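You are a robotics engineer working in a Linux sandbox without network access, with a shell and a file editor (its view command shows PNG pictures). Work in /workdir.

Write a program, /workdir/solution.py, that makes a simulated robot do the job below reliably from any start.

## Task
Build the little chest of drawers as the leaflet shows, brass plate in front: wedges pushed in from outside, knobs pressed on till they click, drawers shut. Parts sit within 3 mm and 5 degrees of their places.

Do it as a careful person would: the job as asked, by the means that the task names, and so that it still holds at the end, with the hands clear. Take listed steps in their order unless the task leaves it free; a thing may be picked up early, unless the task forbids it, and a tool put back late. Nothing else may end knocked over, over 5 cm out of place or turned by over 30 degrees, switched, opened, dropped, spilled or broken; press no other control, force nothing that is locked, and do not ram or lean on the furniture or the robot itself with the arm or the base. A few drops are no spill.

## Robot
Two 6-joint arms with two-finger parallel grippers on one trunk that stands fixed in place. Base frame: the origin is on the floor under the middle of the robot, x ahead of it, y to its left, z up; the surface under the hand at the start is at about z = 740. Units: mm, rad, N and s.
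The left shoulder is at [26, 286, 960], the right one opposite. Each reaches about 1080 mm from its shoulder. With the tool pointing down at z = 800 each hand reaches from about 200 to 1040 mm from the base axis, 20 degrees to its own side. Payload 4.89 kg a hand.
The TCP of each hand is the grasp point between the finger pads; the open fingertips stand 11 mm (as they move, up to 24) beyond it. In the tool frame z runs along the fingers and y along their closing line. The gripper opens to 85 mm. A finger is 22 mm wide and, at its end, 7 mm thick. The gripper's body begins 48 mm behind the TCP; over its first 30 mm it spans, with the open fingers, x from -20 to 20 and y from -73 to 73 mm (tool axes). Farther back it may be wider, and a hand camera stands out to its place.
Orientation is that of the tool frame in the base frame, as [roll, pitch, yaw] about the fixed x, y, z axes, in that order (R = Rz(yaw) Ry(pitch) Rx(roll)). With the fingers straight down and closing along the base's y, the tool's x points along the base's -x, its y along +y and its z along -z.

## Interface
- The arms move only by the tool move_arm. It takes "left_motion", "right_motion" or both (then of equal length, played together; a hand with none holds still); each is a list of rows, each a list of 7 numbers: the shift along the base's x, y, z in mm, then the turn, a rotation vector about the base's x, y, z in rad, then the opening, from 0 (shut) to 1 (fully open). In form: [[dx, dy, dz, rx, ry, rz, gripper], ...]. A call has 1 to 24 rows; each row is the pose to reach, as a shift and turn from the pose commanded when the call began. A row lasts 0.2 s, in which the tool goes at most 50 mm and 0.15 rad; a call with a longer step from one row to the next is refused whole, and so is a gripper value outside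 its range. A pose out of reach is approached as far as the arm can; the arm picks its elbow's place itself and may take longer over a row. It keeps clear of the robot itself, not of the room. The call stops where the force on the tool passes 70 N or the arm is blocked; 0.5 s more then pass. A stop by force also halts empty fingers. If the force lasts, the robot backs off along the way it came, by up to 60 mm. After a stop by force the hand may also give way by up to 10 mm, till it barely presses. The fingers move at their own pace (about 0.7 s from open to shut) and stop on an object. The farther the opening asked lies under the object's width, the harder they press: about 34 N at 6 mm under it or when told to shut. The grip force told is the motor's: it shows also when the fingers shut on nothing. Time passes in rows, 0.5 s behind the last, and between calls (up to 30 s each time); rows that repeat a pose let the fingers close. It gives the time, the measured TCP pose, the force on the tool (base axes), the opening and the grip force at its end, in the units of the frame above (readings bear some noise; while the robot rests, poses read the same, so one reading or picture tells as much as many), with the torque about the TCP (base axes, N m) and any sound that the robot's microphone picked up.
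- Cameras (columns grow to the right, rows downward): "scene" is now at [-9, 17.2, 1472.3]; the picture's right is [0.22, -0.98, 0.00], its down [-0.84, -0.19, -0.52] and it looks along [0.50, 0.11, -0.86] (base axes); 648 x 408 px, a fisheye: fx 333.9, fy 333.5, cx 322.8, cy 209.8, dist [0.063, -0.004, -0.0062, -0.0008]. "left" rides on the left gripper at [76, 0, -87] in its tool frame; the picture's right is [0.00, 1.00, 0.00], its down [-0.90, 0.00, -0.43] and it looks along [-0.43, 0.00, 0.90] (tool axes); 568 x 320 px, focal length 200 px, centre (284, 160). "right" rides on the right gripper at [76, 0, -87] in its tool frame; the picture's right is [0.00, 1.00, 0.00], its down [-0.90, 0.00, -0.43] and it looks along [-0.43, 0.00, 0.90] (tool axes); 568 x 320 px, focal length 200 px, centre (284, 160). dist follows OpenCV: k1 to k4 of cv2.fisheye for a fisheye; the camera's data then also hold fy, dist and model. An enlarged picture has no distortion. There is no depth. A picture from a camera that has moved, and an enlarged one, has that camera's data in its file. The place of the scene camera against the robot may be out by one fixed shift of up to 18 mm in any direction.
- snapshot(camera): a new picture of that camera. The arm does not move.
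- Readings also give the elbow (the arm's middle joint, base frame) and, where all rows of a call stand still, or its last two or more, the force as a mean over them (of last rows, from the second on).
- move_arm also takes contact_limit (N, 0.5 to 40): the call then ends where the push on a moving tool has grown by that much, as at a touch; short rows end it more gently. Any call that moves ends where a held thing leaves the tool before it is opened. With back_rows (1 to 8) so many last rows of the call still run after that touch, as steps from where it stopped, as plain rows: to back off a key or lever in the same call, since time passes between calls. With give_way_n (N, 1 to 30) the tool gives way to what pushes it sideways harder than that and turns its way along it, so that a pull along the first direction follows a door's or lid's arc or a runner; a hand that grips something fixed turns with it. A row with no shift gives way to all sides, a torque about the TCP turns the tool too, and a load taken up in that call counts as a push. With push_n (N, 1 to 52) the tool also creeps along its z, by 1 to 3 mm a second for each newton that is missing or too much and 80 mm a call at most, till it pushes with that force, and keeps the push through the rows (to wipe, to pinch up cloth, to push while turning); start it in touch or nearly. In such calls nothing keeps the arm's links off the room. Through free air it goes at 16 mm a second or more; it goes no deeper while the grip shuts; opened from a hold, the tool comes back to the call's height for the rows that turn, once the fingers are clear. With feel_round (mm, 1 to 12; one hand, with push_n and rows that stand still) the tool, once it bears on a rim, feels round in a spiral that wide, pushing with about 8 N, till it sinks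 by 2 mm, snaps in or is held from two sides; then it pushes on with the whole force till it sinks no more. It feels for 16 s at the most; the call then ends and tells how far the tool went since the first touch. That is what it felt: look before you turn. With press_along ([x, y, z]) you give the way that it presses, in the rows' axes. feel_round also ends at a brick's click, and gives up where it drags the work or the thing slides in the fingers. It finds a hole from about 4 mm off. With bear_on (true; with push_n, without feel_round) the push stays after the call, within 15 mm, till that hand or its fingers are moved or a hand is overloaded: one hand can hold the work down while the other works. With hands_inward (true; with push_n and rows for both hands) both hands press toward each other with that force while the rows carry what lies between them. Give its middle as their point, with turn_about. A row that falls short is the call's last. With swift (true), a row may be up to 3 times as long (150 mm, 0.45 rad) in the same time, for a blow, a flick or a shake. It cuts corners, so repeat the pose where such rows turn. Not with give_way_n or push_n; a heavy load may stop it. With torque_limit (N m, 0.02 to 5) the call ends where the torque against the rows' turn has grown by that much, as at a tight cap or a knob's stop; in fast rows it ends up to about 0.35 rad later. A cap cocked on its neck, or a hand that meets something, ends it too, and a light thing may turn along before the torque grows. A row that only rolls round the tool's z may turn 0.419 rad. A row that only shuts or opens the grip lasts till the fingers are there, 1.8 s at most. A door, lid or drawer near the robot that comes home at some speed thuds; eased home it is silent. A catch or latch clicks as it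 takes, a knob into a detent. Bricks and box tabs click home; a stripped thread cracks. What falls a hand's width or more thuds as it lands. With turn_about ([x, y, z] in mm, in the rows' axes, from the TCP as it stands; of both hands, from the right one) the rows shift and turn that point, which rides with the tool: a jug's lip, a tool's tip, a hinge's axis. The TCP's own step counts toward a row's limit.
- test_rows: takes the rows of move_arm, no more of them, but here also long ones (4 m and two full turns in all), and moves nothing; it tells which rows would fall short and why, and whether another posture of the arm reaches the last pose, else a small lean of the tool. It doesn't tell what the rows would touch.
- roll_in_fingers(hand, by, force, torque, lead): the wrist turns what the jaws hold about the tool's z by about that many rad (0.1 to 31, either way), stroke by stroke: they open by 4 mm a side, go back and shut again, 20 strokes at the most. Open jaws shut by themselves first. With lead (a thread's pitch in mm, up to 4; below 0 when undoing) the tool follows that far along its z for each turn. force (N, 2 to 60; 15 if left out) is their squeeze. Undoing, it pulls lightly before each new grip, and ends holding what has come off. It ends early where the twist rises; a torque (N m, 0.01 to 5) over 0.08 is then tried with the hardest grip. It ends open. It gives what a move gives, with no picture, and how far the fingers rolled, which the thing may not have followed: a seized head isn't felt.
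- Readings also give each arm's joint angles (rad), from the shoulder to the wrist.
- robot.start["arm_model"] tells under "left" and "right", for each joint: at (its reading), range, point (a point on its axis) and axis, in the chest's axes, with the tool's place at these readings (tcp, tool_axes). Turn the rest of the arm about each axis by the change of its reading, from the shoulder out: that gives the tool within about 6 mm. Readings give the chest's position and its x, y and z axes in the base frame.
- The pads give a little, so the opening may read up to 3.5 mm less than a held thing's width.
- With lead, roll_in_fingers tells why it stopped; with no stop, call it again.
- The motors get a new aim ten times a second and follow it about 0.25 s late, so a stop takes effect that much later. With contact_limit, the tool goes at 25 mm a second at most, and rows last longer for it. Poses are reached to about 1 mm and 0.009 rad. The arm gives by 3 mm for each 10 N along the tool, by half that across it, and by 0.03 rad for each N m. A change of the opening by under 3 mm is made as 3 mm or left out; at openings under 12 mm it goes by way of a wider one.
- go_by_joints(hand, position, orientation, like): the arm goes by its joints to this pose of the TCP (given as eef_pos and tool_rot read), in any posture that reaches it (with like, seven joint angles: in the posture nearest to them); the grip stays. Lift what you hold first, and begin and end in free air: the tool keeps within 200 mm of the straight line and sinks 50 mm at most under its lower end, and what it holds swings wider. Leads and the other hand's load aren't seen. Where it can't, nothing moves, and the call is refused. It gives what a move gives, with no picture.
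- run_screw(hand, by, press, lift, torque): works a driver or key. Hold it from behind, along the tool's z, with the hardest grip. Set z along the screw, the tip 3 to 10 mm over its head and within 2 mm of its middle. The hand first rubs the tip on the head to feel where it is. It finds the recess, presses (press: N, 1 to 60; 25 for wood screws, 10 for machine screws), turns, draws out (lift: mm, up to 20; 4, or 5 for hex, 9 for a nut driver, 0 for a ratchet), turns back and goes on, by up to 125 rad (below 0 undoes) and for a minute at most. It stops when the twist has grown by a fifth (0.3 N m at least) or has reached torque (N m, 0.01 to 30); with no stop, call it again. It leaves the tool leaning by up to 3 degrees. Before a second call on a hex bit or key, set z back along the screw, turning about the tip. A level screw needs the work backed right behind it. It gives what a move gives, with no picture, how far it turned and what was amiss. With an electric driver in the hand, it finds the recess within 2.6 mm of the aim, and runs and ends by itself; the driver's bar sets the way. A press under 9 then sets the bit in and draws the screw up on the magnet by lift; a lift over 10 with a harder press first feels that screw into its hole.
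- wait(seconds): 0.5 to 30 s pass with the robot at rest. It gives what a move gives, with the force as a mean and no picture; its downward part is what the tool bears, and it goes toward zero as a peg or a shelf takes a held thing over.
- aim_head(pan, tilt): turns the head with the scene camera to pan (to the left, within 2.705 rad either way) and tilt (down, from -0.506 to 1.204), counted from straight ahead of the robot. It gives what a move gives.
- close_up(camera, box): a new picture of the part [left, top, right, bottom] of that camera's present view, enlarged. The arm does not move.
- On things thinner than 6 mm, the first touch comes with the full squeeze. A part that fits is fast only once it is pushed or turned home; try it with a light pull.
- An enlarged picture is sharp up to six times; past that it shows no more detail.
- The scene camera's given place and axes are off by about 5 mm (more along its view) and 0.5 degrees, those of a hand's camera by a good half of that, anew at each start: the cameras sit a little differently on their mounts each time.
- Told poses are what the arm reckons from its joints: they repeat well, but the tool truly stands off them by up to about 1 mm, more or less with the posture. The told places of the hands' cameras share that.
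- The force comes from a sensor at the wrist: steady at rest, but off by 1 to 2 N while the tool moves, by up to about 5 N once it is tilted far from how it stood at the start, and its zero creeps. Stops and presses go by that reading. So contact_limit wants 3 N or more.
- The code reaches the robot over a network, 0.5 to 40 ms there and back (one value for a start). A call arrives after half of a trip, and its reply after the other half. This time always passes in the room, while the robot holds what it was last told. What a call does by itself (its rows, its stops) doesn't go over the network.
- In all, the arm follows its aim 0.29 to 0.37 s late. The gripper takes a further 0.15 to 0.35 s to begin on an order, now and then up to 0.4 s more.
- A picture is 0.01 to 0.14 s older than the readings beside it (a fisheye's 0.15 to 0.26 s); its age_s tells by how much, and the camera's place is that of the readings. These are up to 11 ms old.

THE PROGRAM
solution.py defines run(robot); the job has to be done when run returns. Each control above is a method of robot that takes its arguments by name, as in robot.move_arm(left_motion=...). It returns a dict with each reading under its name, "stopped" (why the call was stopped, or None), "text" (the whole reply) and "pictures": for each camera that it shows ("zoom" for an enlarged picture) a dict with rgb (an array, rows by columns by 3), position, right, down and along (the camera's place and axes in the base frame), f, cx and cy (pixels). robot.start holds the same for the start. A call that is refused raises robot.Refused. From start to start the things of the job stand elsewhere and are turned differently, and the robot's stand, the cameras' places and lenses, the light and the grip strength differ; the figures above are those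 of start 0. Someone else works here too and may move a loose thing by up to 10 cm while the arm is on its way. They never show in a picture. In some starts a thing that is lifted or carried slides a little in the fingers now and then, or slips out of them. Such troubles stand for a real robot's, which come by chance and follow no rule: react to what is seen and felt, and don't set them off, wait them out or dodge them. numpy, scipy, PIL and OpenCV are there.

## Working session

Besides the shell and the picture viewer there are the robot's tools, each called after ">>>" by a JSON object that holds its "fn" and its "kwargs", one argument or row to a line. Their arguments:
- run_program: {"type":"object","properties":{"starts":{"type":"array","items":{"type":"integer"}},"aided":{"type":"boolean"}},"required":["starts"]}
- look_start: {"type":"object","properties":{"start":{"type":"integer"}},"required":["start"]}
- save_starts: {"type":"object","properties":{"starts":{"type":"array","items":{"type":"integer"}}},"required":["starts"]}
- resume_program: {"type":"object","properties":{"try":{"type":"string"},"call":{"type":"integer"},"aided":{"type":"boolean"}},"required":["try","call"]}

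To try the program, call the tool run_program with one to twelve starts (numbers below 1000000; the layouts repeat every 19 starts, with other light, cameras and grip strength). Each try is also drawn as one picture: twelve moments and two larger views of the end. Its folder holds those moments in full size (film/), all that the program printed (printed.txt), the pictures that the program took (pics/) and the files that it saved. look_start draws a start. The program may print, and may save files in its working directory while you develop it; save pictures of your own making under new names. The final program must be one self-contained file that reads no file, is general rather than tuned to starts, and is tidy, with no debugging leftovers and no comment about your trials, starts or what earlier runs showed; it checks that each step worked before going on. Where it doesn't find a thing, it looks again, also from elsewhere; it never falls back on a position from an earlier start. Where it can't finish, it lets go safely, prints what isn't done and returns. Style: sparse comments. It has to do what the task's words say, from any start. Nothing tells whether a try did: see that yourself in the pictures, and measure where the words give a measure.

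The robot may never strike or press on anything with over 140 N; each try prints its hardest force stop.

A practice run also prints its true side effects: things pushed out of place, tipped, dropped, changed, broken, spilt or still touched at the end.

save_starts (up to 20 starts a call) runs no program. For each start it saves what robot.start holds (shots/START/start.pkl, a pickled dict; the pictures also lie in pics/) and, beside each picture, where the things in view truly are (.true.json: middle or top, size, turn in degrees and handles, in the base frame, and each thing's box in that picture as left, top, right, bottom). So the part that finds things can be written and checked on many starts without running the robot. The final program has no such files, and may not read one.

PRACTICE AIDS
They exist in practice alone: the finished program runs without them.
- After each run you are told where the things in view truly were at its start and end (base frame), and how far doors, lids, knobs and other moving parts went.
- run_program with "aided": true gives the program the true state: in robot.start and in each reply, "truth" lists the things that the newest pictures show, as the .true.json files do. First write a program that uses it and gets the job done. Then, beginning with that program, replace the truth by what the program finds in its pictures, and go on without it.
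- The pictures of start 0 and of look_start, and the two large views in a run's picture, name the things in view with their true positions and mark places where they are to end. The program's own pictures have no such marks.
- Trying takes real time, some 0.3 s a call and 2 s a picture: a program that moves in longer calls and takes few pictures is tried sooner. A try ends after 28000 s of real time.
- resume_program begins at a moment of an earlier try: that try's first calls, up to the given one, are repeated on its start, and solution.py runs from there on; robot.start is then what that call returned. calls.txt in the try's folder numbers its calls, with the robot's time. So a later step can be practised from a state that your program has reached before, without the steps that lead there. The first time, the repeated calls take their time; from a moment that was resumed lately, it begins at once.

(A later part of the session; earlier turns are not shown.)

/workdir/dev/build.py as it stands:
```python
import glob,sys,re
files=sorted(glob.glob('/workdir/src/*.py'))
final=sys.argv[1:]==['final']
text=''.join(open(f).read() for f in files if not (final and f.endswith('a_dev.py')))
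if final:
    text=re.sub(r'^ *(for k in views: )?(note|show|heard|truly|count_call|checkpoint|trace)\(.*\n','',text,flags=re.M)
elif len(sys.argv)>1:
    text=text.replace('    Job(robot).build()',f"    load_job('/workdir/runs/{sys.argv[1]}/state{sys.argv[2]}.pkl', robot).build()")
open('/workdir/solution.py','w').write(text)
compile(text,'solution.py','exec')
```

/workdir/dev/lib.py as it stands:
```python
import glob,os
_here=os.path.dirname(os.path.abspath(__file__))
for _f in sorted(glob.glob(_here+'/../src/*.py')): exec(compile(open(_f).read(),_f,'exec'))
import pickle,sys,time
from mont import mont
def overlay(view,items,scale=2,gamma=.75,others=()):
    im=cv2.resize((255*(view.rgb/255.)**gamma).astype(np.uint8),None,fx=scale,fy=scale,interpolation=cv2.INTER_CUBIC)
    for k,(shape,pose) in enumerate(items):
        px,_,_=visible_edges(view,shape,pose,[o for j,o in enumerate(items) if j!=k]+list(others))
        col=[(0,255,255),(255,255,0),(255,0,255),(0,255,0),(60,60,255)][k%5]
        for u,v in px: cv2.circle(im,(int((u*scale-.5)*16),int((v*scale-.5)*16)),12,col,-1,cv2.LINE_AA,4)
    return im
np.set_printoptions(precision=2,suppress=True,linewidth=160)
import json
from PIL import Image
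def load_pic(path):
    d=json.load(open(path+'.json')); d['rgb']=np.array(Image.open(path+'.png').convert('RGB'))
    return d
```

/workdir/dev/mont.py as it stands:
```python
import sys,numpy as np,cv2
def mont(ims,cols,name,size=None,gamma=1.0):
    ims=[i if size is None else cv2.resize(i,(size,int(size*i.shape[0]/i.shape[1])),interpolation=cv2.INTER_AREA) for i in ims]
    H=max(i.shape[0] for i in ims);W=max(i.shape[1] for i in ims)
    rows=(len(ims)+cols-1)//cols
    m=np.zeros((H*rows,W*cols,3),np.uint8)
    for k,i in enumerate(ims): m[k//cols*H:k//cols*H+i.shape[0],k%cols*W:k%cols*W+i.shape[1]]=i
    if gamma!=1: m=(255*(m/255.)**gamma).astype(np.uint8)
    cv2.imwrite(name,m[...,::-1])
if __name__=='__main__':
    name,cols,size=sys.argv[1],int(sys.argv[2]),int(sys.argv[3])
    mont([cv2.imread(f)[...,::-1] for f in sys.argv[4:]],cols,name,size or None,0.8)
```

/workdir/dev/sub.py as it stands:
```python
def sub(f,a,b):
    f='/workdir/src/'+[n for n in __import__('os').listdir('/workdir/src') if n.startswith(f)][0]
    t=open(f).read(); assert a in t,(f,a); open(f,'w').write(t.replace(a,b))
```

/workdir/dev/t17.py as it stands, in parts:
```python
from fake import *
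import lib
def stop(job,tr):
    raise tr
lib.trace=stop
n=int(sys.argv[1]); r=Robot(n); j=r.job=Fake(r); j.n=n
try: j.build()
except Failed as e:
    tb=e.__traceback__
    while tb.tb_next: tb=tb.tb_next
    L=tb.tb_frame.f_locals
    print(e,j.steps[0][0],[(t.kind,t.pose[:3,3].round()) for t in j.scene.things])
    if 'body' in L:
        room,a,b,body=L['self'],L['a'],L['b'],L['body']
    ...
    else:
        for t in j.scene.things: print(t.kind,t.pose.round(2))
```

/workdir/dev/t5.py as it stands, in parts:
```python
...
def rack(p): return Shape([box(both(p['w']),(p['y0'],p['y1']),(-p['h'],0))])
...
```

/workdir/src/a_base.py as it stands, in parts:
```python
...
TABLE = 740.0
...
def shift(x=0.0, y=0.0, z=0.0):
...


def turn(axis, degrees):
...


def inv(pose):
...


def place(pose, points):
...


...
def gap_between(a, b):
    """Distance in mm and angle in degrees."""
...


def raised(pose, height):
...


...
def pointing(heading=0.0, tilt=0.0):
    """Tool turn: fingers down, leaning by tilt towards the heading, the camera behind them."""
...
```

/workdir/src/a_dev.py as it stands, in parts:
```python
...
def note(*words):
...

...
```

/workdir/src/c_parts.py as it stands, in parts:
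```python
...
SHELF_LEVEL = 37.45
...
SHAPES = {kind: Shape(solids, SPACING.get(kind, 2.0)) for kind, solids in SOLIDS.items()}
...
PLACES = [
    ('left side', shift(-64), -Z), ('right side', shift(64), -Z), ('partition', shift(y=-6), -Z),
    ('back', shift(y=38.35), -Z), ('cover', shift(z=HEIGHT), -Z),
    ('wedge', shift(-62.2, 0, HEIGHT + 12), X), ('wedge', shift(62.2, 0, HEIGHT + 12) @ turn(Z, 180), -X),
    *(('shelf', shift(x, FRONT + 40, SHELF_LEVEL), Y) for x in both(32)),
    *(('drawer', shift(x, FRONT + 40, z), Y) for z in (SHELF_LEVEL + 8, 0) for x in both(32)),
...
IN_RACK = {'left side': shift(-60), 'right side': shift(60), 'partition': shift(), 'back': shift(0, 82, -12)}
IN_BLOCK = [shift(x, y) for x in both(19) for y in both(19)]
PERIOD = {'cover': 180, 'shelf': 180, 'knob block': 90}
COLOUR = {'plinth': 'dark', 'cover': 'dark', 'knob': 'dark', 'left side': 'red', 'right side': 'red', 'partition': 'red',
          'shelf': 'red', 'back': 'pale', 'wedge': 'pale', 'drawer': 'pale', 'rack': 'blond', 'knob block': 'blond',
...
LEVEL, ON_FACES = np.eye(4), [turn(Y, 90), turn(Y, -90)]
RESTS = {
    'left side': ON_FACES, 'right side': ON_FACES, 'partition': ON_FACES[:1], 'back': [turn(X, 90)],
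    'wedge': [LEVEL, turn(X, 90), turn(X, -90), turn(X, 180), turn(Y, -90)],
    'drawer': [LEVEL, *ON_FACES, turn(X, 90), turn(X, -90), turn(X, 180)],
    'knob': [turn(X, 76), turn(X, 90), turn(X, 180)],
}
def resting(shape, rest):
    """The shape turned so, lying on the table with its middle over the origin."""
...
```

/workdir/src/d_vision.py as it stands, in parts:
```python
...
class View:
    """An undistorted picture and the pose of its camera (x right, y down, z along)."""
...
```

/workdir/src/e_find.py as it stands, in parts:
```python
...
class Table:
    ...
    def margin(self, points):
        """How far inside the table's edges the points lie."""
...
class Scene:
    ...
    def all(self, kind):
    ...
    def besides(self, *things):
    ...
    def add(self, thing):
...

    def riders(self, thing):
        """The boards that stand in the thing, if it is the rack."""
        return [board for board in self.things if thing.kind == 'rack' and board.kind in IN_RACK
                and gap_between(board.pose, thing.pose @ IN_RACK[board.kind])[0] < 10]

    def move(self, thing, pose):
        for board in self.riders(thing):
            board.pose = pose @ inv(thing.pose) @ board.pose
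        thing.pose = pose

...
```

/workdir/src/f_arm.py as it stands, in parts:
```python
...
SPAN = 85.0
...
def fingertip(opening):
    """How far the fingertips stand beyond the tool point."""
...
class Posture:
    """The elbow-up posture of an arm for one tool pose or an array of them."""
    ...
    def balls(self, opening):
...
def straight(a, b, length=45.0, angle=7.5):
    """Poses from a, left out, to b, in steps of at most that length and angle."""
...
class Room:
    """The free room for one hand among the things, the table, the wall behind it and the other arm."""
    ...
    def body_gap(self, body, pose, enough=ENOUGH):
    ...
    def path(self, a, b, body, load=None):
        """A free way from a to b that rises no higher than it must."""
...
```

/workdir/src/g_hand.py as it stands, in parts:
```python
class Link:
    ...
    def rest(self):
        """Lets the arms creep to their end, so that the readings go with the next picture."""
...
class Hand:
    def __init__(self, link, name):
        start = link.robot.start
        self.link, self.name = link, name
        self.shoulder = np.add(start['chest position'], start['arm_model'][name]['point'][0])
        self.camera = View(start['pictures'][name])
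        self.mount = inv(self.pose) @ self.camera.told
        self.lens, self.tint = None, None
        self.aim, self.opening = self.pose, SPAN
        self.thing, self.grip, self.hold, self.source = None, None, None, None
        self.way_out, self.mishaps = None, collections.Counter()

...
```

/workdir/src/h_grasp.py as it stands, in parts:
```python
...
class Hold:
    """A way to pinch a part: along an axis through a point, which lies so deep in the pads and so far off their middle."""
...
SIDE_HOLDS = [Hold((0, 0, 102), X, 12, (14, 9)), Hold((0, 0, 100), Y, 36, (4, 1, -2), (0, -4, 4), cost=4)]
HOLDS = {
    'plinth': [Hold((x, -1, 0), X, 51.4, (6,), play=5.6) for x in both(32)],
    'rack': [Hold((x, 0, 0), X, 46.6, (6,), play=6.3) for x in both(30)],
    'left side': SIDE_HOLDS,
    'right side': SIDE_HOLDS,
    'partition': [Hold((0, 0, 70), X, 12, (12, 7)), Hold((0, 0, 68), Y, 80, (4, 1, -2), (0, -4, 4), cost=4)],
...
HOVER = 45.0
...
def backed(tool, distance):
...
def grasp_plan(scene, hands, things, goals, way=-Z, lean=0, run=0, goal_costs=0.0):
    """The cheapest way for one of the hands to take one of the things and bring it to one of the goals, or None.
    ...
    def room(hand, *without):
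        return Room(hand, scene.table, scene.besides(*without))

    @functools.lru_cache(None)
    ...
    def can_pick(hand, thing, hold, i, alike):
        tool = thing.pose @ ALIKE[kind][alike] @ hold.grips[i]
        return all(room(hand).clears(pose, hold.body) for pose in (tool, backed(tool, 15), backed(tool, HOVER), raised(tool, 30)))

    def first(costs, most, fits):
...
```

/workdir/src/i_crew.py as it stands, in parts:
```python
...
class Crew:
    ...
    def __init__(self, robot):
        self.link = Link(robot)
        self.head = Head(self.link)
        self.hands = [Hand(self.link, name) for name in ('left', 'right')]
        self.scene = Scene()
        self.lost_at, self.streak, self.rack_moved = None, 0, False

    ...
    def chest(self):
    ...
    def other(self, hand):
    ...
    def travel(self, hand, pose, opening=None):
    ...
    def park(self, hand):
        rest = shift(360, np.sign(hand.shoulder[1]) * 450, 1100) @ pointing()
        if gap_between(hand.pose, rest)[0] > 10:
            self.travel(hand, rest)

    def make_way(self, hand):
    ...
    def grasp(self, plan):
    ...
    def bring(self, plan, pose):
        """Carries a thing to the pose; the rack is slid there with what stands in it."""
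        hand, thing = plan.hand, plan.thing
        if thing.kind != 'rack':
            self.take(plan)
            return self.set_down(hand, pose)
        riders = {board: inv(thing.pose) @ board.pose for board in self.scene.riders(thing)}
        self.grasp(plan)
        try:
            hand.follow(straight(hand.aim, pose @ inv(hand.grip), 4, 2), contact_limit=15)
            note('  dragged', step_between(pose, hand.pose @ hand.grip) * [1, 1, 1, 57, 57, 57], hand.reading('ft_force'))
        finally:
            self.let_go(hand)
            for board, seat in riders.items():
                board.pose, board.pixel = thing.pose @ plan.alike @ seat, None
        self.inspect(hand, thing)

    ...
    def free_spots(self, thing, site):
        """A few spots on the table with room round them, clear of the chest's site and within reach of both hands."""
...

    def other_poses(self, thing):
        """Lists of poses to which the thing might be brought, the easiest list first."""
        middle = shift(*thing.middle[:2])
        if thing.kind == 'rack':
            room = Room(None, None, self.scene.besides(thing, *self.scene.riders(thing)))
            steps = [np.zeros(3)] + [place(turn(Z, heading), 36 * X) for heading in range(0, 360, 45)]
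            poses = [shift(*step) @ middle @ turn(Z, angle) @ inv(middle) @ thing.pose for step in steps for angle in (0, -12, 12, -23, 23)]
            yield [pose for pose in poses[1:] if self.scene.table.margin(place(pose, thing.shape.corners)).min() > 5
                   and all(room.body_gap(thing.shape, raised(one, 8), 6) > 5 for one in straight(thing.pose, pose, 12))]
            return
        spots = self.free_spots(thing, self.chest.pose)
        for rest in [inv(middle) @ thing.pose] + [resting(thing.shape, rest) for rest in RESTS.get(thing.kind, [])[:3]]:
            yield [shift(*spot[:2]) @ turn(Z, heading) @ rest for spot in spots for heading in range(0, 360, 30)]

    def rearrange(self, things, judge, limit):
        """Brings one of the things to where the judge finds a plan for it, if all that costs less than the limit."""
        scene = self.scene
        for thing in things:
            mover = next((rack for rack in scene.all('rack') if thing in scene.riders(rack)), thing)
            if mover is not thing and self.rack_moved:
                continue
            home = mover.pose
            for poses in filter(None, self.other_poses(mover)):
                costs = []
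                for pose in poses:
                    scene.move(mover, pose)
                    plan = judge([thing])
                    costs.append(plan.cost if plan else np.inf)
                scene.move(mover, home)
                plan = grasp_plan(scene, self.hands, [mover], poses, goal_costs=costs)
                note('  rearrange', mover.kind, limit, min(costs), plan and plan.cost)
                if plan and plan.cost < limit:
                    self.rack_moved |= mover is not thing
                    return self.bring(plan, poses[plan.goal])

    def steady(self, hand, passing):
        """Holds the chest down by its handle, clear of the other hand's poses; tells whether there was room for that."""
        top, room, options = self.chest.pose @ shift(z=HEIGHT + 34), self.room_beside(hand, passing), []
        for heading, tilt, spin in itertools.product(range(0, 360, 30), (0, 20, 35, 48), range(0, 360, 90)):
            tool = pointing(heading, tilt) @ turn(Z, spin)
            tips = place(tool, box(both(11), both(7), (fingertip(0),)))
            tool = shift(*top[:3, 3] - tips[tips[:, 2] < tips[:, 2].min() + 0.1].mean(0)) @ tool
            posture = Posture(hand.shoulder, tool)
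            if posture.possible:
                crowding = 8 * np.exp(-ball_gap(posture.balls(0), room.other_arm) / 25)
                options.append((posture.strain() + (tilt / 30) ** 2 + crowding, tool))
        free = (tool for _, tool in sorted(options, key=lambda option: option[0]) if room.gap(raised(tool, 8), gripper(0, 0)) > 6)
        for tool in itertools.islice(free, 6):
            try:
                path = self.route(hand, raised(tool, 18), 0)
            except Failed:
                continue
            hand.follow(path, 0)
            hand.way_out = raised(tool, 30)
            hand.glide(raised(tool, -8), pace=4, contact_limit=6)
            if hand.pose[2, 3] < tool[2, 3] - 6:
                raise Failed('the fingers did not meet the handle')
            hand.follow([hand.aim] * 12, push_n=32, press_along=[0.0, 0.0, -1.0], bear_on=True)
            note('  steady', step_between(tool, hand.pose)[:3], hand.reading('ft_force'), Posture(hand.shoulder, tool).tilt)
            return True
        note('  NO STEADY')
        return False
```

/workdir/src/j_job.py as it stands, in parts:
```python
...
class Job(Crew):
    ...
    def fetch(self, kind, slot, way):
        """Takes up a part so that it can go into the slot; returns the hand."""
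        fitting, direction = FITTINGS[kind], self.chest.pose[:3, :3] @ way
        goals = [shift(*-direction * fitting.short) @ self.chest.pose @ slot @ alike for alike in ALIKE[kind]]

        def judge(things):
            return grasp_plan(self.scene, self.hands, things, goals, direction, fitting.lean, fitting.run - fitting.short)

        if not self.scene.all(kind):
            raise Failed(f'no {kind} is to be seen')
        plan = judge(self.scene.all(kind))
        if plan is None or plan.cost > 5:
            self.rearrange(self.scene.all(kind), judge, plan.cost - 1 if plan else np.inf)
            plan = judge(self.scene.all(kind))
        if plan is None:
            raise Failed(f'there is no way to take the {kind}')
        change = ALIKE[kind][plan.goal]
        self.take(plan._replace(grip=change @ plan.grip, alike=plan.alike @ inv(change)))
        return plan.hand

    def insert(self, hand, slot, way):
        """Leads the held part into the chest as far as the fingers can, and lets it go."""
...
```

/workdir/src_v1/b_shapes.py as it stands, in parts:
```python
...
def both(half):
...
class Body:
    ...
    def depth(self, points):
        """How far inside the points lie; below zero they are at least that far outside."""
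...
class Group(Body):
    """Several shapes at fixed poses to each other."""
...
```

View /workdir/pics/m.png

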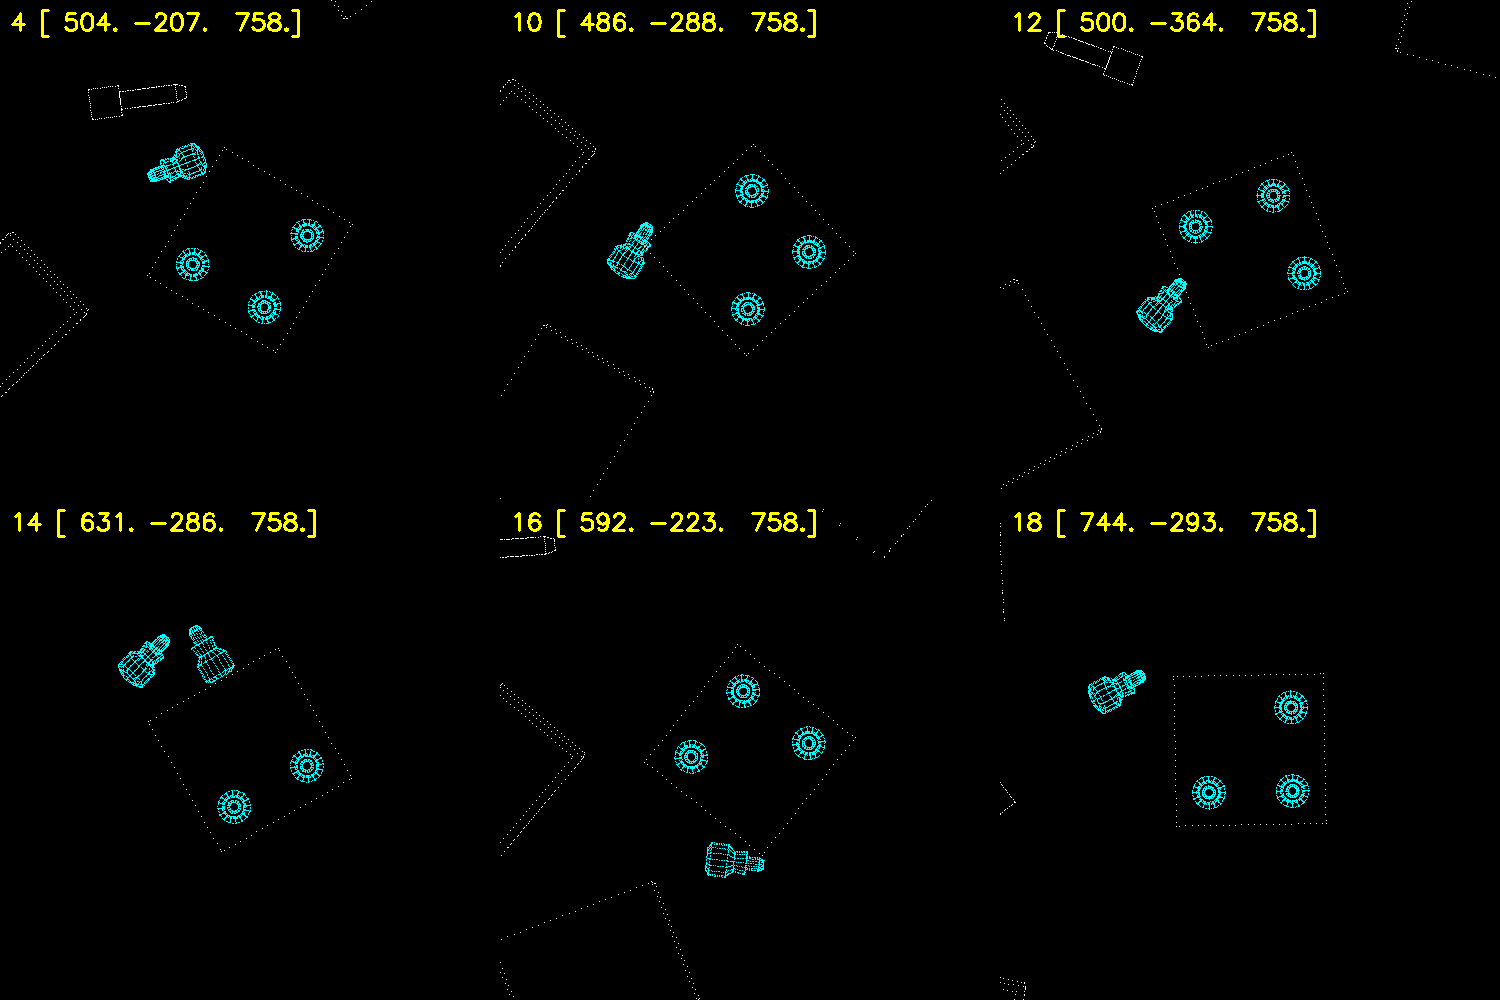

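```bash
cd /workdir; python3 - <<'EOF'
import sys; sys.path.insert(0,'dev')
from sub import sub
sub('c_',"""IN_BLOCK = [shift(x, y) for x in both(19) for y in both(19)]
""","""IN_BLOCK = [shift(x, y) for x in both(19) for y in both(19)]
SEATS = {'rack': list(IN_RACK.items()), 'knob block': [('knob', seat) for seat in IN_BLOCK]}
""")
sub('e_','''    def riders(self, thing):
        """The boards that stand in the thing, if it is the rack."""
        return [board for board in self.things if thing.kind == 'rack' and board.kind in IN_RACK
                and gap_between(board.pose, thing.pose @ IN_RACK[board.kind])[0] < 10]

    def move(self, thing, pose):
        for board in self.riders(thing):
            board.pose = pose @ inv(thing.pose) @ board.pose
''','''    def riders(self, thing):
        """The parts that stand in the thing, if it is the rack or the block."""
        return [part for kind, seat in SEATS.get(thing.kind, []) for part in self.all(kind)
                if gap_between(part.pose, thing.pose @ seat)[0] < 10]

    def move(self, thing, pose):
        for part in self.riders(thing):
            part.pose = pose @ inv(thing.pose) @ part.pose
''')
sub('h_',"""    'left side': SIDE_HOLDS,
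""","""    'knob block': [Hold((0, 0, -6), axis, 68, (6,), (0, -12, 12), play=9) for axis in (X, Y)],
    'left side': SIDE_HOLDS,
""")
sub('i_',"self.lost_at, self.streak, self.rack_moved = None, 0, False","self.lost_at, self.streak, self.slid = None, 0, set()")
sub('i_','''        """Carries a thing to the pose; the rack is slid there with what stands in it."""
        hand, thing = plan.hand, plan.thing
        if thing.kind != 'rack':
''','''        """Carries a thing to the pose; the rack or the block is slid there, once at most, with what stands in it."""
        hand, thing = plan.hand, plan.thing
        if thing.kind not in SEATS:
''')
sub('i_','''        riders = {board: inv(thing.pose) @ board.pose for board in self.scene.riders(thing)}
        self.grasp(plan)
''','''        riders = {part: inv(thing.pose) @ part.pose for part in self.scene.riders(thing)}
        self.grasp(plan)
        self.slid.add(thing.kind)
''')
sub('i_','''            for board, seat in riders.items():
                board.pose, board.pixel = thing.pose @ plan.alike @ seat, None
''','''            for part, seat in riders.items():
                part.pose, part.pixel = thing.pose @ seat, None
''')
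t=open('src/i_crew.py').read()
a=t.index('    def other_poses'); b=t.index('    def steady')
t=t[:a]+'''    def other_poses(self, thing):
        """Lists of poses to which the thing might be brought, the easiest list first."""
        middle = shift(*thing.middle[:2])
        if thing.kind not in SEATS:
            spots = self.free_spots(thing, self.chest.pose)
            rests = [inv(middle) @ thing.pose] + [resting(thing.shape, rest) for rest in RESTS.get(thing.kind, [])[:3]]
            return [[shift(*spot[:2]) @ turn(Z, heading) @ rest for spot in spots for heading in range(0, 360, 30)] for rest in rests]
        room = Room(None, None, self.scene.besides(thing, *self.scene.riders(thing)))
        steps = [np.zeros(3)] + [place(turn(Z, heading), 34 * X) for heading in range(0, 360, 45)]
        poses = [shift(*step) @ middle @ turn(Z, angle) @ inv(middle) @ thing.pose for step in steps for angle in (0, -12, 12, -22, 22)]
        poses = [pose for pose in poses[1:] if self.scene.table.margin(place(pose, thing.shape.corners)).min() > 5
                 and all(room.body_gap(thing.shape, raised(one, 6), 6) > 4 for one in straight(thing.pose, pose, 12))]
        return [poses] if poses and thing.kind not in self.slid else []

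    def rearrange(self, mover, cost_of, limit):
        """Brings the mover to where the cost is lowest, if that and the move stay under the limit; tells whether it did."""
        home = mover.pose
        if grasp_plan(self.scene, self.hands, [mover], [home]) is None:
            return False
        for poses in self.other_poses(mover):
            costs = []
            for pose in poses:
                self.scene.move(mover, pose)
                costs.append(cost_of())
            self.scene.move(mover, home)
            plan = grasp_plan(self.scene, self.hands, [mover], poses, goal_costs=costs)
            note('  rearrange', mover.kind, limit, min(costs), plan and plan.cost)
            if plan and plan.cost < limit:
                self.bring(plan, poses[plan.goal])
                return True
            if plan:
                break
        return False

    def ease(self, thing, judge, limit):
        """Moves the thing, the rack that it stands in, or the block that crowds it, for a plan cheaper than the limit."""
        def cost_of_plan():
            plan = judge([thing])
            return plan.cost if plan else np.inf

        def crowding():
            return 8 * np.exp(block.shape.depth(place(inv(block.pose) @ thing.pose, thing.shape.cloud)).max() / 15)

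        for holder in self.scene.things:
            if thing in self.scene.riders(holder):
                return self.rearrange(holder, cost_of_plan, limit)
        for block in self.scene.all('knob block'):
            if crowding() > 4 and self.rearrange(block, crowding, limit):
                return True
        return self.rearrange(thing, cost_of_plan, limit)

'''+t[b:]
open('src/i_crew.py','w').write(t)
sub('j_','''        plan = judge(self.scene.all(kind))
        if plan is None or plan.cost > 5:
            self.rearrange(self.scene.all(kind), judge, plan.cost - 1 if plan else np.inf)
            plan = judge(self.scene.all(kind))
''','''        for moves in range(3):
            plan = judge(self.scene.all(kind))
            limit = plan.cost - 1 if plan else np.inf
            if limit < 4.5 or moves == 2 or not any(self.ease(thing, judge, limit) for thing in self.scene.all(kind)):
                break
''')
EOF
(timeout 400 python3 dev/fake.py 4 16 > /tmp/f1.txt 2>&1 &) ; timeout 200 python3 dev/fake.py 14 > /tmp/f2.txt 2>&1; python3 dev/t17.py 14; cat /tmp/f1.txt /tmp/f2.txt | cut -c1-700
```

```text
    site 5.14 []
    site at [500.  56. 758.] -93.57
Setback: no free way for the left hand
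no free way for the left hand drawer [('leaflet', array([613., 154., 740.])), ('rack', array([442., 284., 761.])), ('knob block', array([ 625., -297.,  758.])), ('drawer', array([ 264., -196.,  740.])), ('knob', array([ 618., -322.,  758.])), ('knob', array([ 599., -289.,  758.])), ('knob', array([ 670., -253.,  745.])), ('knob', array([ 674., -275.,  747.])), ('plinth', array([500.,  56., 758.]))]
[396.59  94.52 827.99] [ 226.4  -205.98  828.62] 10.000000000000012 -81.32623827947901 271.99420823522246 -22.887830010076982
0 20.0 -22.887830010076982
30 20.0 -34.556639911262096
60 20.0 -35.92073657260265
90 20.0 -46.17062395017315
120 20.0 -43.78209656520775
150 20.0 -42.86727149240133
180 20.0 -37.26792389218399
210 20.0 -26.335918304377643
240 20.0 -19.089372854796423
270 20.0 -3.7857668366188477
===== 4
    site 11.87 ['drawer']
    site at [680. -40. 758.] -137.64
      rearrange wedge inf 0.12 1.44
      rearrange knob block inf 0.55 0.6
The chest is built.
cal4 cal4 drawe:l0.0 plint:r0.3 | left :l0.3 w21 | right:l0.1 w26 | parti:l0.2 w21 | back:l0.4 w4 | cover:l0.1 w15 | wedge:l4.9 w9 s20 p10 | wedge:r1.4 wedge:r0.1 w27 s20 p10 | shelf:l0.5 w16 p42 | shelf:r0.6 w11 p42 | drawe:l0.2 w19 p42 | drawe:l0.2 w24 p42 | drawe:l0.2 w7 p42 | drawe:l0.2 w12 p42 | knob:l1.5 w15 s0 | knob:l1.5 w21 s0 | knob:l1.5 w20 s0 | knob :r0.6 knob:r1.5 w12 s20
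rows 2829 calls 348 cpu 59
===== 16
    site 6.59 []
    site at [704. 140. 758.] -70.11
===== 14
    site 5.14 []
    site at [500.  56. 758.] -93.57
Setback: no free way for the left hand
      AT call 241 Failed path:160 < route:57 < travel:60 < grasp:262 < take:286 < fetch:47 < mount:180
Setback: no free way for the left hand
      AT call 242 Failed path:160 < route:57 < travel:60 < grasp:262 < take:286 < fetch:47 < mount:180
      rearrange drawer 5.45 0.24 0.72
      rearrange knob block inf 0.83 0.86
      rearrange knob 4.69 5.67 6.0
The chest is built.
cal4 cal4 plint:r0.1 | left :l0.0 w18 | right:l0.0 w18 | parti:l0.0 w14 | back:l0.2 w12 | cover:r0.1 w18 | wedge:l0.3 w26 s20 p10 | wedge:l4.9 w17 s20 p10 | shelf:l0.5 w11 p42 | shelf:l1.5 w14 p42 | drawe:l0.2 w17 p42 | drawe:l0.4 w17 p42 | drawe:l0.8 w6 p42 | drawe:l2.4 | drawe:l4.4 | drawe:r0.7 drawe:r0.2 w5 p42 | knob:r1.4 w14 s0 | knob:r1.4 w13 s0 | knob :r0.9 knob:l1.3 w18 s0 | knob:r5.7 w15 s20
rows 2773 calls 338 cpu 62
```

```bash
cd /workdir; python3 - <<'EOF'
import sys; sys.path.insert(0,'dev')
from sub import sub
sub('g_',"""        self.camera = View(start['pictures'][name])
""","""        self.berth = shift(360, np.sign(self.shoulder[1]) * 450, 1100) @ pointing()
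        self.camera = View(start['pictures'][name])
""")
sub('i_','''        rest = shift(360, np.sign(hand.shoulder[1]) * 450, 1100) @ pointing()
        if gap_between(hand.pose, rest)[0] > 10:
            self.travel(hand, rest)
''','''        if gap_between(hand.pose, hand.berth)[0] > 10:
            self.travel(hand, hand.berth)
''')
sub('h_','''        return Room(hand, scene.table, scene.besides(*without))
''','''        other = hands[hand is hands[0]]
        return Room(hand, scene.table, scene.besides(*without), Posture(other.shoulder, other.berth).balls(SPAN))
''')
sub('h_','''for pose in (tool, backed(tool, 15), backed(tool, HOVER), raised(tool, 30)))''','''for pose in (tool, backed(tool, 15), backed(tool, HOVER), raised(tool, 30), raised(tool, 70)))''')
EOF
cat /tmp/f1.txt | tail -5| cut -c1-600; (timeout 400 python3 dev/fake.py 0 17 > /tmp/f1.txt 2>&1 &) ; timeout 200 python3 dev/fake.py 14 > /tmp/f2.txt 2>&1;  cat /tmp/f1.txt /tmp/f2.txt | cut -c1-700; python3 dev/build.py
```

```text
      rearrange knob 4.74 5.66 5.81
      NO STEADY
The chest is built.
cal4 cal4 plint:l0.0 | left :l1.7 w10 | right:l0.4 w14 | parti:l0.8 w12 | back:l2.1 w26 | cover:l0.1 w22 | wedge:l0.4 w22 s20 p10 | wedge:l1.8 w9 s20 p10 | shelf:l0.5 w13 p42 | shelf:l0.5 w14 p42 | drawe:l0.2 w13 p42 | drawe:l0.2 w13 p42 | drawe:l0.2 w10 p42 | drawe:l0.2 w12 p42 | knob:r1.4 w22 s0 | knob:r1.4 w18 s0 | knob:r1.4 w22 s0 | knob :r0.5 knob:l5.7 w14
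rows 2808 calls 332 cpu 45
===== 0
    site 9.38 ['wedge']
    site at [512.  20. 758.] -94.13
The chest is built.
cal4 cal4 wedge:l0.0 plint:l0.0 | left :l0.0 w20 | right:l0.0 w19 | parti:l0.0 w16 | back:l0.1 w14 | cover:r0.1 w19 | wedge:r0.7 w5 s20 p10 | wedge:r0.9 w28 s20 p10 | shelf:r0.5 w15 p42 | shelf:l0.5 w16 p42 | drawe:l0.2 w18 p42 | drawe:l0.3 w17 p42 | drawe:l0.3 w4 p42 | drawe:r2.6 w7 p42 | knob:r1.4 w15 s0 | knob:r1.4 w13 s0 | knob:r1.4 w20 s0 | knob:r1.4 w21 s0
rows 2681 calls 331 cpu 24
===== 17
    site 3.97 []
    site at [752.  44. 758.] -122.6
      rearrange rack inf 1.55 2.4
The chest is built.
cal4 cal4 plint:l0.2 | left :l0.8 w17 | right:l0.4 w20 | parti:l0.5 w15 | rack:l2.4 back:l1.6 w2 | cover:l0.2 w12 | wedge:l0.7 w20 s20 p10 | wedge:r0.9 w24 s20 p10 | shelf:l0.6 w13 p42 | shelf:r0.5 w13 p42 | drawe:l0.2 w14 p42 | drawe:l0.2 w20 p42 | drawe:l0.2 w7 p42 | drawe:l1.1 w13 p42 | knob:l1.5 w12 s0 | knob:r1.5 w14 s0 | knob:l1.5 w17 s0 | knob:r1.5 w14 s0
rows 2671 calls 321 cpu 29
===== 14
    site 5.14 []
    site at [500.  56. 758.] -93.57
      rearrange shelf inf 0.47 0.58
      rearrange drawer 6.52 0.21 0.53
      rearrange knob block inf 0.83 0.86
      rearrange knob 4.69 5.67 6.0
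The chest is built.
cal4 cal4 plint:r0.1 | left :l0.0 w18 | right:l0.0 w18 | parti:l0.0 w14 | back:l0.2 w12 | cover:r0.1 w18 | wedge:l0.3 w26 s20 p10 | wedge:l4.9 w17 s20 p10 | shelf:l0.5 w11 p42 | shelf:l0.6 shelf:l0.5 w14 p42 | drawe:l0.2 w17 p42 | drawe:l0.4 w17 p42 | drawe:l0.8 w6 p42 | drawe:l0.5 drawe:r0.3 w2 p42 | knob:r1.4 w13 s0 | knob:r1.4 w13 s0 | knob :r0.9 knob:l1.3 w18 s0 | knob:r5.7 w15 s20
rows 2846 calls 349 cpu 57
```

```bash
cd /workdir; python3 - <<'EOF'
import sys; sys.path.insert(0,'dev')
from sub import sub
sub('h_','''(0, -2, 2, -4, 4, -6, 6), play=8),
''','''(0, -2, 2, -4, 4, -6, 6), play=8),
             Hold((0, 0, 12.5), X, 15, (1.9, 1.4), (0, -0.6, 0.6, -1.2, 1.2, -1.8, 1.8), play=8, cost=1),
''')
EOF
(timeout 400 python3 dev/fake.py 16 > /tmp/f1.txt 2>&1 &) ; timeout 200 python3 dev/fake.py 14 > /tmp/f2.txt 2>&1;  cat /tmp/f1.txt /tmp/f2.txt | cut -c1-700; python3 dev/build.py
```

```text
===== 16
    site 6.59 []
    site at [704. 140. 758.] -70.11
      rearrange knob block inf 0.47 0.5
      rearrange knob 4.74 5.66 5.81
      NO STEADY
The chest is built.
cal4 cal4 plint:l0.0 | left :l1.7 w10 | right:l0.4 w14 | parti:l0.8 w12 | back:l2.1 w26 | cover:l0.1 w22 | wedge:l0.4 w22 s20 p10 | wedge:l1.8 w9 s20 p10 | shelf:l0.5 w13 p42 | shelf:l0.5 w14 p42 | drawe:l0.2 w13 p42 | drawe:l0.2 w13 p42 | drawe:l0.2 w10 p42 | drawe:l0.2 w12 p42 | knob:r1.4 w22 s0 | knob:r1.4 w18 s0 | knob:r1.4 w22 s0 | knob :r0.5 knob:l5.7 w14
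rows 2808 calls 332 cpu 70
===== 14
    site 5.14 []
    site at [500.  56. 758.] -93.57
      rearrange shelf inf 0.47 0.58
      rearrange drawer 6.52 0.21 0.53
      rearrange knob block inf 0.83 0.86
      rearrange knob 4.69 5.67 6.0
The chest is built.
cal4 cal4 plint:r0.1 | left :l0.0 w18 | right:l0.0 w18 | parti:l0.0 w14 | back:l0.2 w12 | cover:r0.1 w18 | wedge:l0.3 w26 s20 p10 | wedge:l4.9 w17 s20 p10 | shelf:l0.5 w11 p42 | shelf:l0.6 shelf:l0.5 w14 p42 | drawe:l0.2 w17 p42 | drawe:l0.4 w17 p42 | drawe:l0.8 w6 p42 | drawe:l0.5 drawe:r0.3 w2 p42 | knob:r1.4 w13 s0 | knob:r1.4 w13 s0 | knob :r0.9 knob:l1.3 w18 s0 | knob:r5.7 w15 s20
rows 2846 calls 349 cpu 80
```

```bash
cd /workdir; cat > dev/t19.py <<'EOF'
from lib import *
k=SHAPES['knob']; rest=resting(k,turn(X,90)); print(rest)
chest=Group([(SHAPES['plinth'],LEVEL)]+[(SHAPES[a],b) for a,b,_ in PLACES[:-4]]); slot=PLACES[-1][1]
room=Room(None,None,[(chest,shift(z=758))])
for hold in HOLDS['knob'][:2]:
  for g,c in zip(hold.grips,hold.costs):
    tool=rest@g; low=place(tool,hold.tips)[:,2].min()-TABLE; tilt=np.degrees(np.arccos(-tool[2,2]))
    put=shift(z=758)@slot@g
    if low>.5 and 20<tilt<50 and put[1,2]>0 and put[1,0]<0:
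        gaps=room.body_gap(hold.body,put),room.body_gap(hold.body,tool@LEVEL if 0 else shift(x=500)@tool)
        if gaps[0]>.8: print(round(tilt),round(c,2),round(low,2),np.array(gaps))
EOF
python3 dev/t19.py
```

```text
[[  1.    0.    0.    0. ]
 [  0.    0.   -1.    5. ]
 [  0.    1.    0.  747.5]
 [  0.    0.    0.    1. ]]
40 1.19 0.51 [0.85 1.76]
```

```bash
cd /workdir; cat > dev/t19.py <<'EOF'
from lib import *
k=SHAPES['knob']; rest=resting(k,turn(X,90))
chest=Group([(SHAPES['plinth'],LEVEL)]+[(SHAPES[a],b) for a,b,_ in PLACES[:-4]])
room=Room(None,None,[(chest,shift(z=758))])
out=[]
for hold in HOLDS['knob'][:2]:
  for g,c in zip(hold.grips,hold.costs):
    tool=rest@g; low=place(tool,hold.tips)[:,2].min()-TABLE; tilt=np.degrees(np.arccos(-tool[2,2]))
    puts=[shift(z=758)@PLACES[i][1]@g for i in (-4,-1)]; put=puts[0]
    if low>.3 and 12<tilt<50 and put[1,2]>0 and put[1,0]<0:
        gaps=[room.body_gap(hold.body,p) for p in puts]
        q=place(inv(g),(0,0,12.5))
        if max(gaps)>.5: out.append((round(tilt),round(fingertip(15)-q[2],1),round(q[0],1),round(low,2),np.array(gaps)))
for o in sorted(out,key=lambda o:o[:3]): print(*o)
EOF
python3 dev/t19.py
```

```text
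15 1.4 -1.8 2.83 [ 0.7  -2.01]
15 1.9 -1.8 2.35 [ 0.7  -2.01]
15 2.5 -6.0 0.69 [4.9  2.14]
15 2.5 -4.0 1.2 [2.9  0.14]
15 2.5 -2.0 1.72 [ 0.9  -1.81]
20 1.4 -1.8 1.81 [ 2.8  -0.56]
20 1.4 -1.2 2.01 [ 2.34 -1.16]
20 1.4 -0.6 2.22 [ 1.83 -1.76]
20 1.4 0.0 2.42 [ 1.53 -2.36]
20 1.4 0.6 2.63 [ 0.93 -2.96]
20 1.4 1.2 2.83 [ 0.51 -3.13]
20 1.9 -1.8 1.34 [ 2.65 -0.56]
20 1.9 -1.2 1.54 [ 2.2  -1.16]
20 1.9 -0.6 1.75 [ 1.83 -1.76]
20 1.9 0.0 1.95 [ 1.23 -2.36]
20 1.9 0.6 2.16 [ 0.93 -2.96]
20 2.5 -2.0 0.7 [ 2.71 -0.36]
20 2.5 0.0 1.39 [ 1.23 -2.36]
25 1.4 -1.8 0.82 [2.78 0.78]
25 1.4 -1.2 1.08 [2.5  0.18]
25 1.4 -0.6 1.33 [ 1.98 -0.37]
25 1.4 0.0 1.58 [ 1.53 -0.97]
25 1.4 0.6 1.84 [ 1.31 -1.57]
25 1.4 1.2 2.09 [ 0.71 -2.17]
25 1.9 -1.8 0.37 [2.61 0.78]
25 1.9 -1.2 0.62 [2.28 0.18]
25 1.9 -0.6 0.88 [ 1.9  -0.37]
25 1.9 0.0 1.13 [ 1.49 -0.97]
25 1.9 0.6 1.38 [ 1.03 -1.57]
25 1.9 1.2 1.64 [ 0.71 -2.17]
25 2.5 0.0 0.59 [ 1.3  -0.97]
30 1.4 -0.6 0.49 [2.3  0.89]
30 1.4 0.0 0.79 [1.79 0.29]
30 1.4 0.6 1.09 [ 1.44 -0.26]
30 1.4 1.2 1.39 [ 1.   -0.86]
30 1.4 1.8 1.69 [ 0.86 -1.46]
30 1.9 0.0 0.35 [1.7  0.29]
30 1.9 0.6 0.65 [ 1.29 -0.26]
30 1.9 1.2 0.95 [ 0.84 -0.86]
35 1.4 0.6 0.39 [1.89 0.92]
35 1.4 1.2 0.73 [1.31 0.32]
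35 1.4 1.8 1.08 [ 1.05 -0.24]
35 1.9 1.2 0.32 [1.29 0.32]
35 1.9 1.8 0.67 [ 0.81 -0.24]
40 1.4 1.8 0.51 [1.45 0.85]
40 2.5 4.0 1.09 [ 0.85 -1.31]
45 2.5 4.0 0.78 [ 0.74 -0.29]
50 2.5 4.0 0.53 [0.99 0.59]
```

```bash
cd /workdir; python3 - <<'EOF'
import sys; sys.path.insert(0,'dev')
from sub import sub
sub('h_','''(1.9, 1.4), (0, -0.6, 0.6, -1.2, 1.2, -1.8, 1.8), play=8, cost=1)''','''(1.6, 1.1), (0, 1.4, 2.2, 2.8), play=8, cost=1.3)''')
EOF
python3 dev/t19.py | tail -12; (timeout 400 python3 dev/fake.py 16 > /tmp/f1.txt 2>&1 &) ; timeout 200 python3 dev/fake.py 14 > /tmp/f2.txt 2>&1;  cat /tmp/f1.txt /tmp/f2.txt | cut -c1-700; python3 dev/build.py
```

```text
40 1.1 1.4 0.49 [1.75 1.25]
40 1.1 2.2 1.0 [1.75 0.45]
40 1.1 2.8 1.39 [ 1.3  -0.11]
40 1.6 2.2 0.62 [1.25 0.45]
40 1.6 2.8 1.0 [ 1.25 -0.11]
40 2.5 4.0 1.09 [ 0.85 -1.31]
45 1.1 2.2 0.5 [1.91 1.47]
45 1.1 2.8 0.92 [1.91 0.87]
45 1.6 2.8 0.57 [1.41 0.87]
45 2.5 4.0 0.78 [ 0.74 -0.29]
50 1.1 2.8 0.51 [2.39 1.79]
50 2.5 4.0 0.53 [0.99 0.59]
===== 16
    site 6.59 []
    site at [704. 140. 758.] -70.11
      rearrange knob block inf 0.47 0.5
The chest is built.
cal4 cal4 plint:l0.0 | left :l1.7 w10 | right:l0.4 w14 | parti:l0.8 w12 | back:l2.1 w26 | cover:l0.1 w22 | wedge:l0.4 w22 s20 p10 | wedge:l1.8 w9 s20 p10 | shelf:l0.5 w13 p42 | shelf:l0.5 w14 p42 | drawe:l0.2 w13 p42 | drawe:l0.2 w13 p42 | drawe:l0.2 w10 p42 | drawe:l0.2 w12 p42 | knob:r1.4 w22 s0 | knob:r1.4 w18 s0 | knob:r1.4 w22 s0 | knob :r0.5 knob:l2.3 w13 s0
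rows 2862 calls 337 cpu 67
===== 14
    site 5.14 []
    site at [500.  56. 758.] -93.57
      rearrange shelf inf 0.47 0.58
      rearrange drawer 6.52 0.21 0.53
      rearrange knob block inf 0.83 0.86
      rearrange knob 4.69 5.67 6.0
The chest is built.
cal4 cal4 plint:r0.1 | left :l0.0 w18 | right:l0.0 w18 | parti:l0.0 w14 | back:l0.2 w12 | cover:r0.1 w18 | wedge:l0.3 w26 s20 p10 | wedge:l4.9 w17 s20 p10 | shelf:l0.5 w11 p42 | shelf:l0.6 shelf:l0.5 w14 p42 | drawe:l0.2 w17 p42 | drawe:l0.4 w17 p42 | drawe:l0.8 w6 p42 | drawe:l0.5 drawe:r0.3 w2 p42 | knob:r1.4 w13 s0 | knob:r1.4 w13 s0 | knob :r0.9 knob:l1.3 w18 s0 | knob:r5.7 w15 s20
rows 2846 calls 349 cpu 126
```

```bash
cd /workdir; python3 - <<'EOF'
import sys; sys.path.insert(0,'dev')
from sub import sub
sub('j_','''        for moves in range(3):
            plan = judge(self.scene.all(kind))
            limit = plan.cost - 1 if plan else np.inf
            if limit < 4.5 or moves == 2 or not any(self.ease(thing, judge, limit) for thing in self.scene.all(kind)):
                break
''','''        # A knob that lies is the hardest to hold, so it goes first, to the lower drawers, where the fingers have most room.
        lying = [thing for thing in self.scene.all(kind) if kind == 'knob' and thing.pose[2, 2] < 0.9 and slot[2, 3] < SHELF_LEVEL]
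        plan = lying and self.eased_plan(lying, judge) or self.eased_plan(self.scene.all(kind), judge)
''')
sub('i_','''    def steady(self''','''    def eased_plan(self, things, judge):
        """The judge's plan for one of the things, after up to two moves that make it easier."""
        for moves in range(3):
            plan = judge(things)
            limit = plan.cost - 1 if plan else np.inf
            if limit < 4.5 or moves == 2 or not any(self.ease(thing, judge, limit) for thing in things):
                return plan

    def steady(self''')
EOF
(timeout 400 python3 dev/fake.py 16 4 10 > /tmp/f1.txt 2>&1 &) ; timeout 400 python3 dev/fake.py 14 12 18 > /tmp/f2.txt 2>&1; sleep 20; cat /tmp/f1.txt /tmp/f2.txt | sed 's/^cal4.*p42 |//' | cut -c1-700; python3 dev/build.py
```

```text
===== 16
    site 6.59 []
    site at [704. 140. 758.] -70.11
      rearrange knob block inf 0.47 0.5
The chest is built.
 knob :r0.5 knob:l2.3 w11 s0 | knob:r1.4 w18 s0 | knob:r1.4 w22 s0 | knob:r1.4 w23 s0
rows 2845 calls 335 cpu 49
===== 4
    site 11.87 ['drawer']
    site at [680. -40. 758.] -137.64
      rearrange wedge inf 0.12 1.44
      rearrange knob block inf 0.55 0.6
The chest is built.
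 knob :r0.6 knob:r1.6 w11 s20 | knob:l1.5 w21 s0 | knob:l1.5 w20 s0 | knob:r1.5 w12 s20
rows 2832 calls 349 cpu 109
===== 10
    site 2.58 []
    site at [668. 116. 758.] -77.33
===== 14
    site 5.14 []
    site at [500.  56. 758.] -93.57
      rearrange shelf inf 0.47 0.58
      rearrange drawer 6.52 0.21 0.53
      rearrange knob block inf 0.83 0.86
The chest is built.
 knob:r3.2 w12 s20 | knob :r0.9 knob:r2.3 w11 s0 | knob:r1.4 w17 s0 | knob:r1.4 w18 s0
rows 2795 calls 344 cpu 69
===== 12
    site 4.79 []
    site at [728. -40. 758.] -137.34
      rearrange rack 4.89 1.5 3.59
The chest is built.
 knob:l1.5 w12 s0 | knob:r1.5 w9 s0 | knob:r1.5 w8 s20 | knob:r1.5 w9 s0
rows 2806 calls 332 cpu 65
===== 18
    site 3.3 []
    site at [584.   8. 758.] -100.0
The chest is built.
 knob:r1.3 w17 s0 | knob:r1.4 w15 s0 | knob:r1.5 w21 s0 | knob:r1.5 w21 s0
rows 2672 calls 322 cpu 26
```

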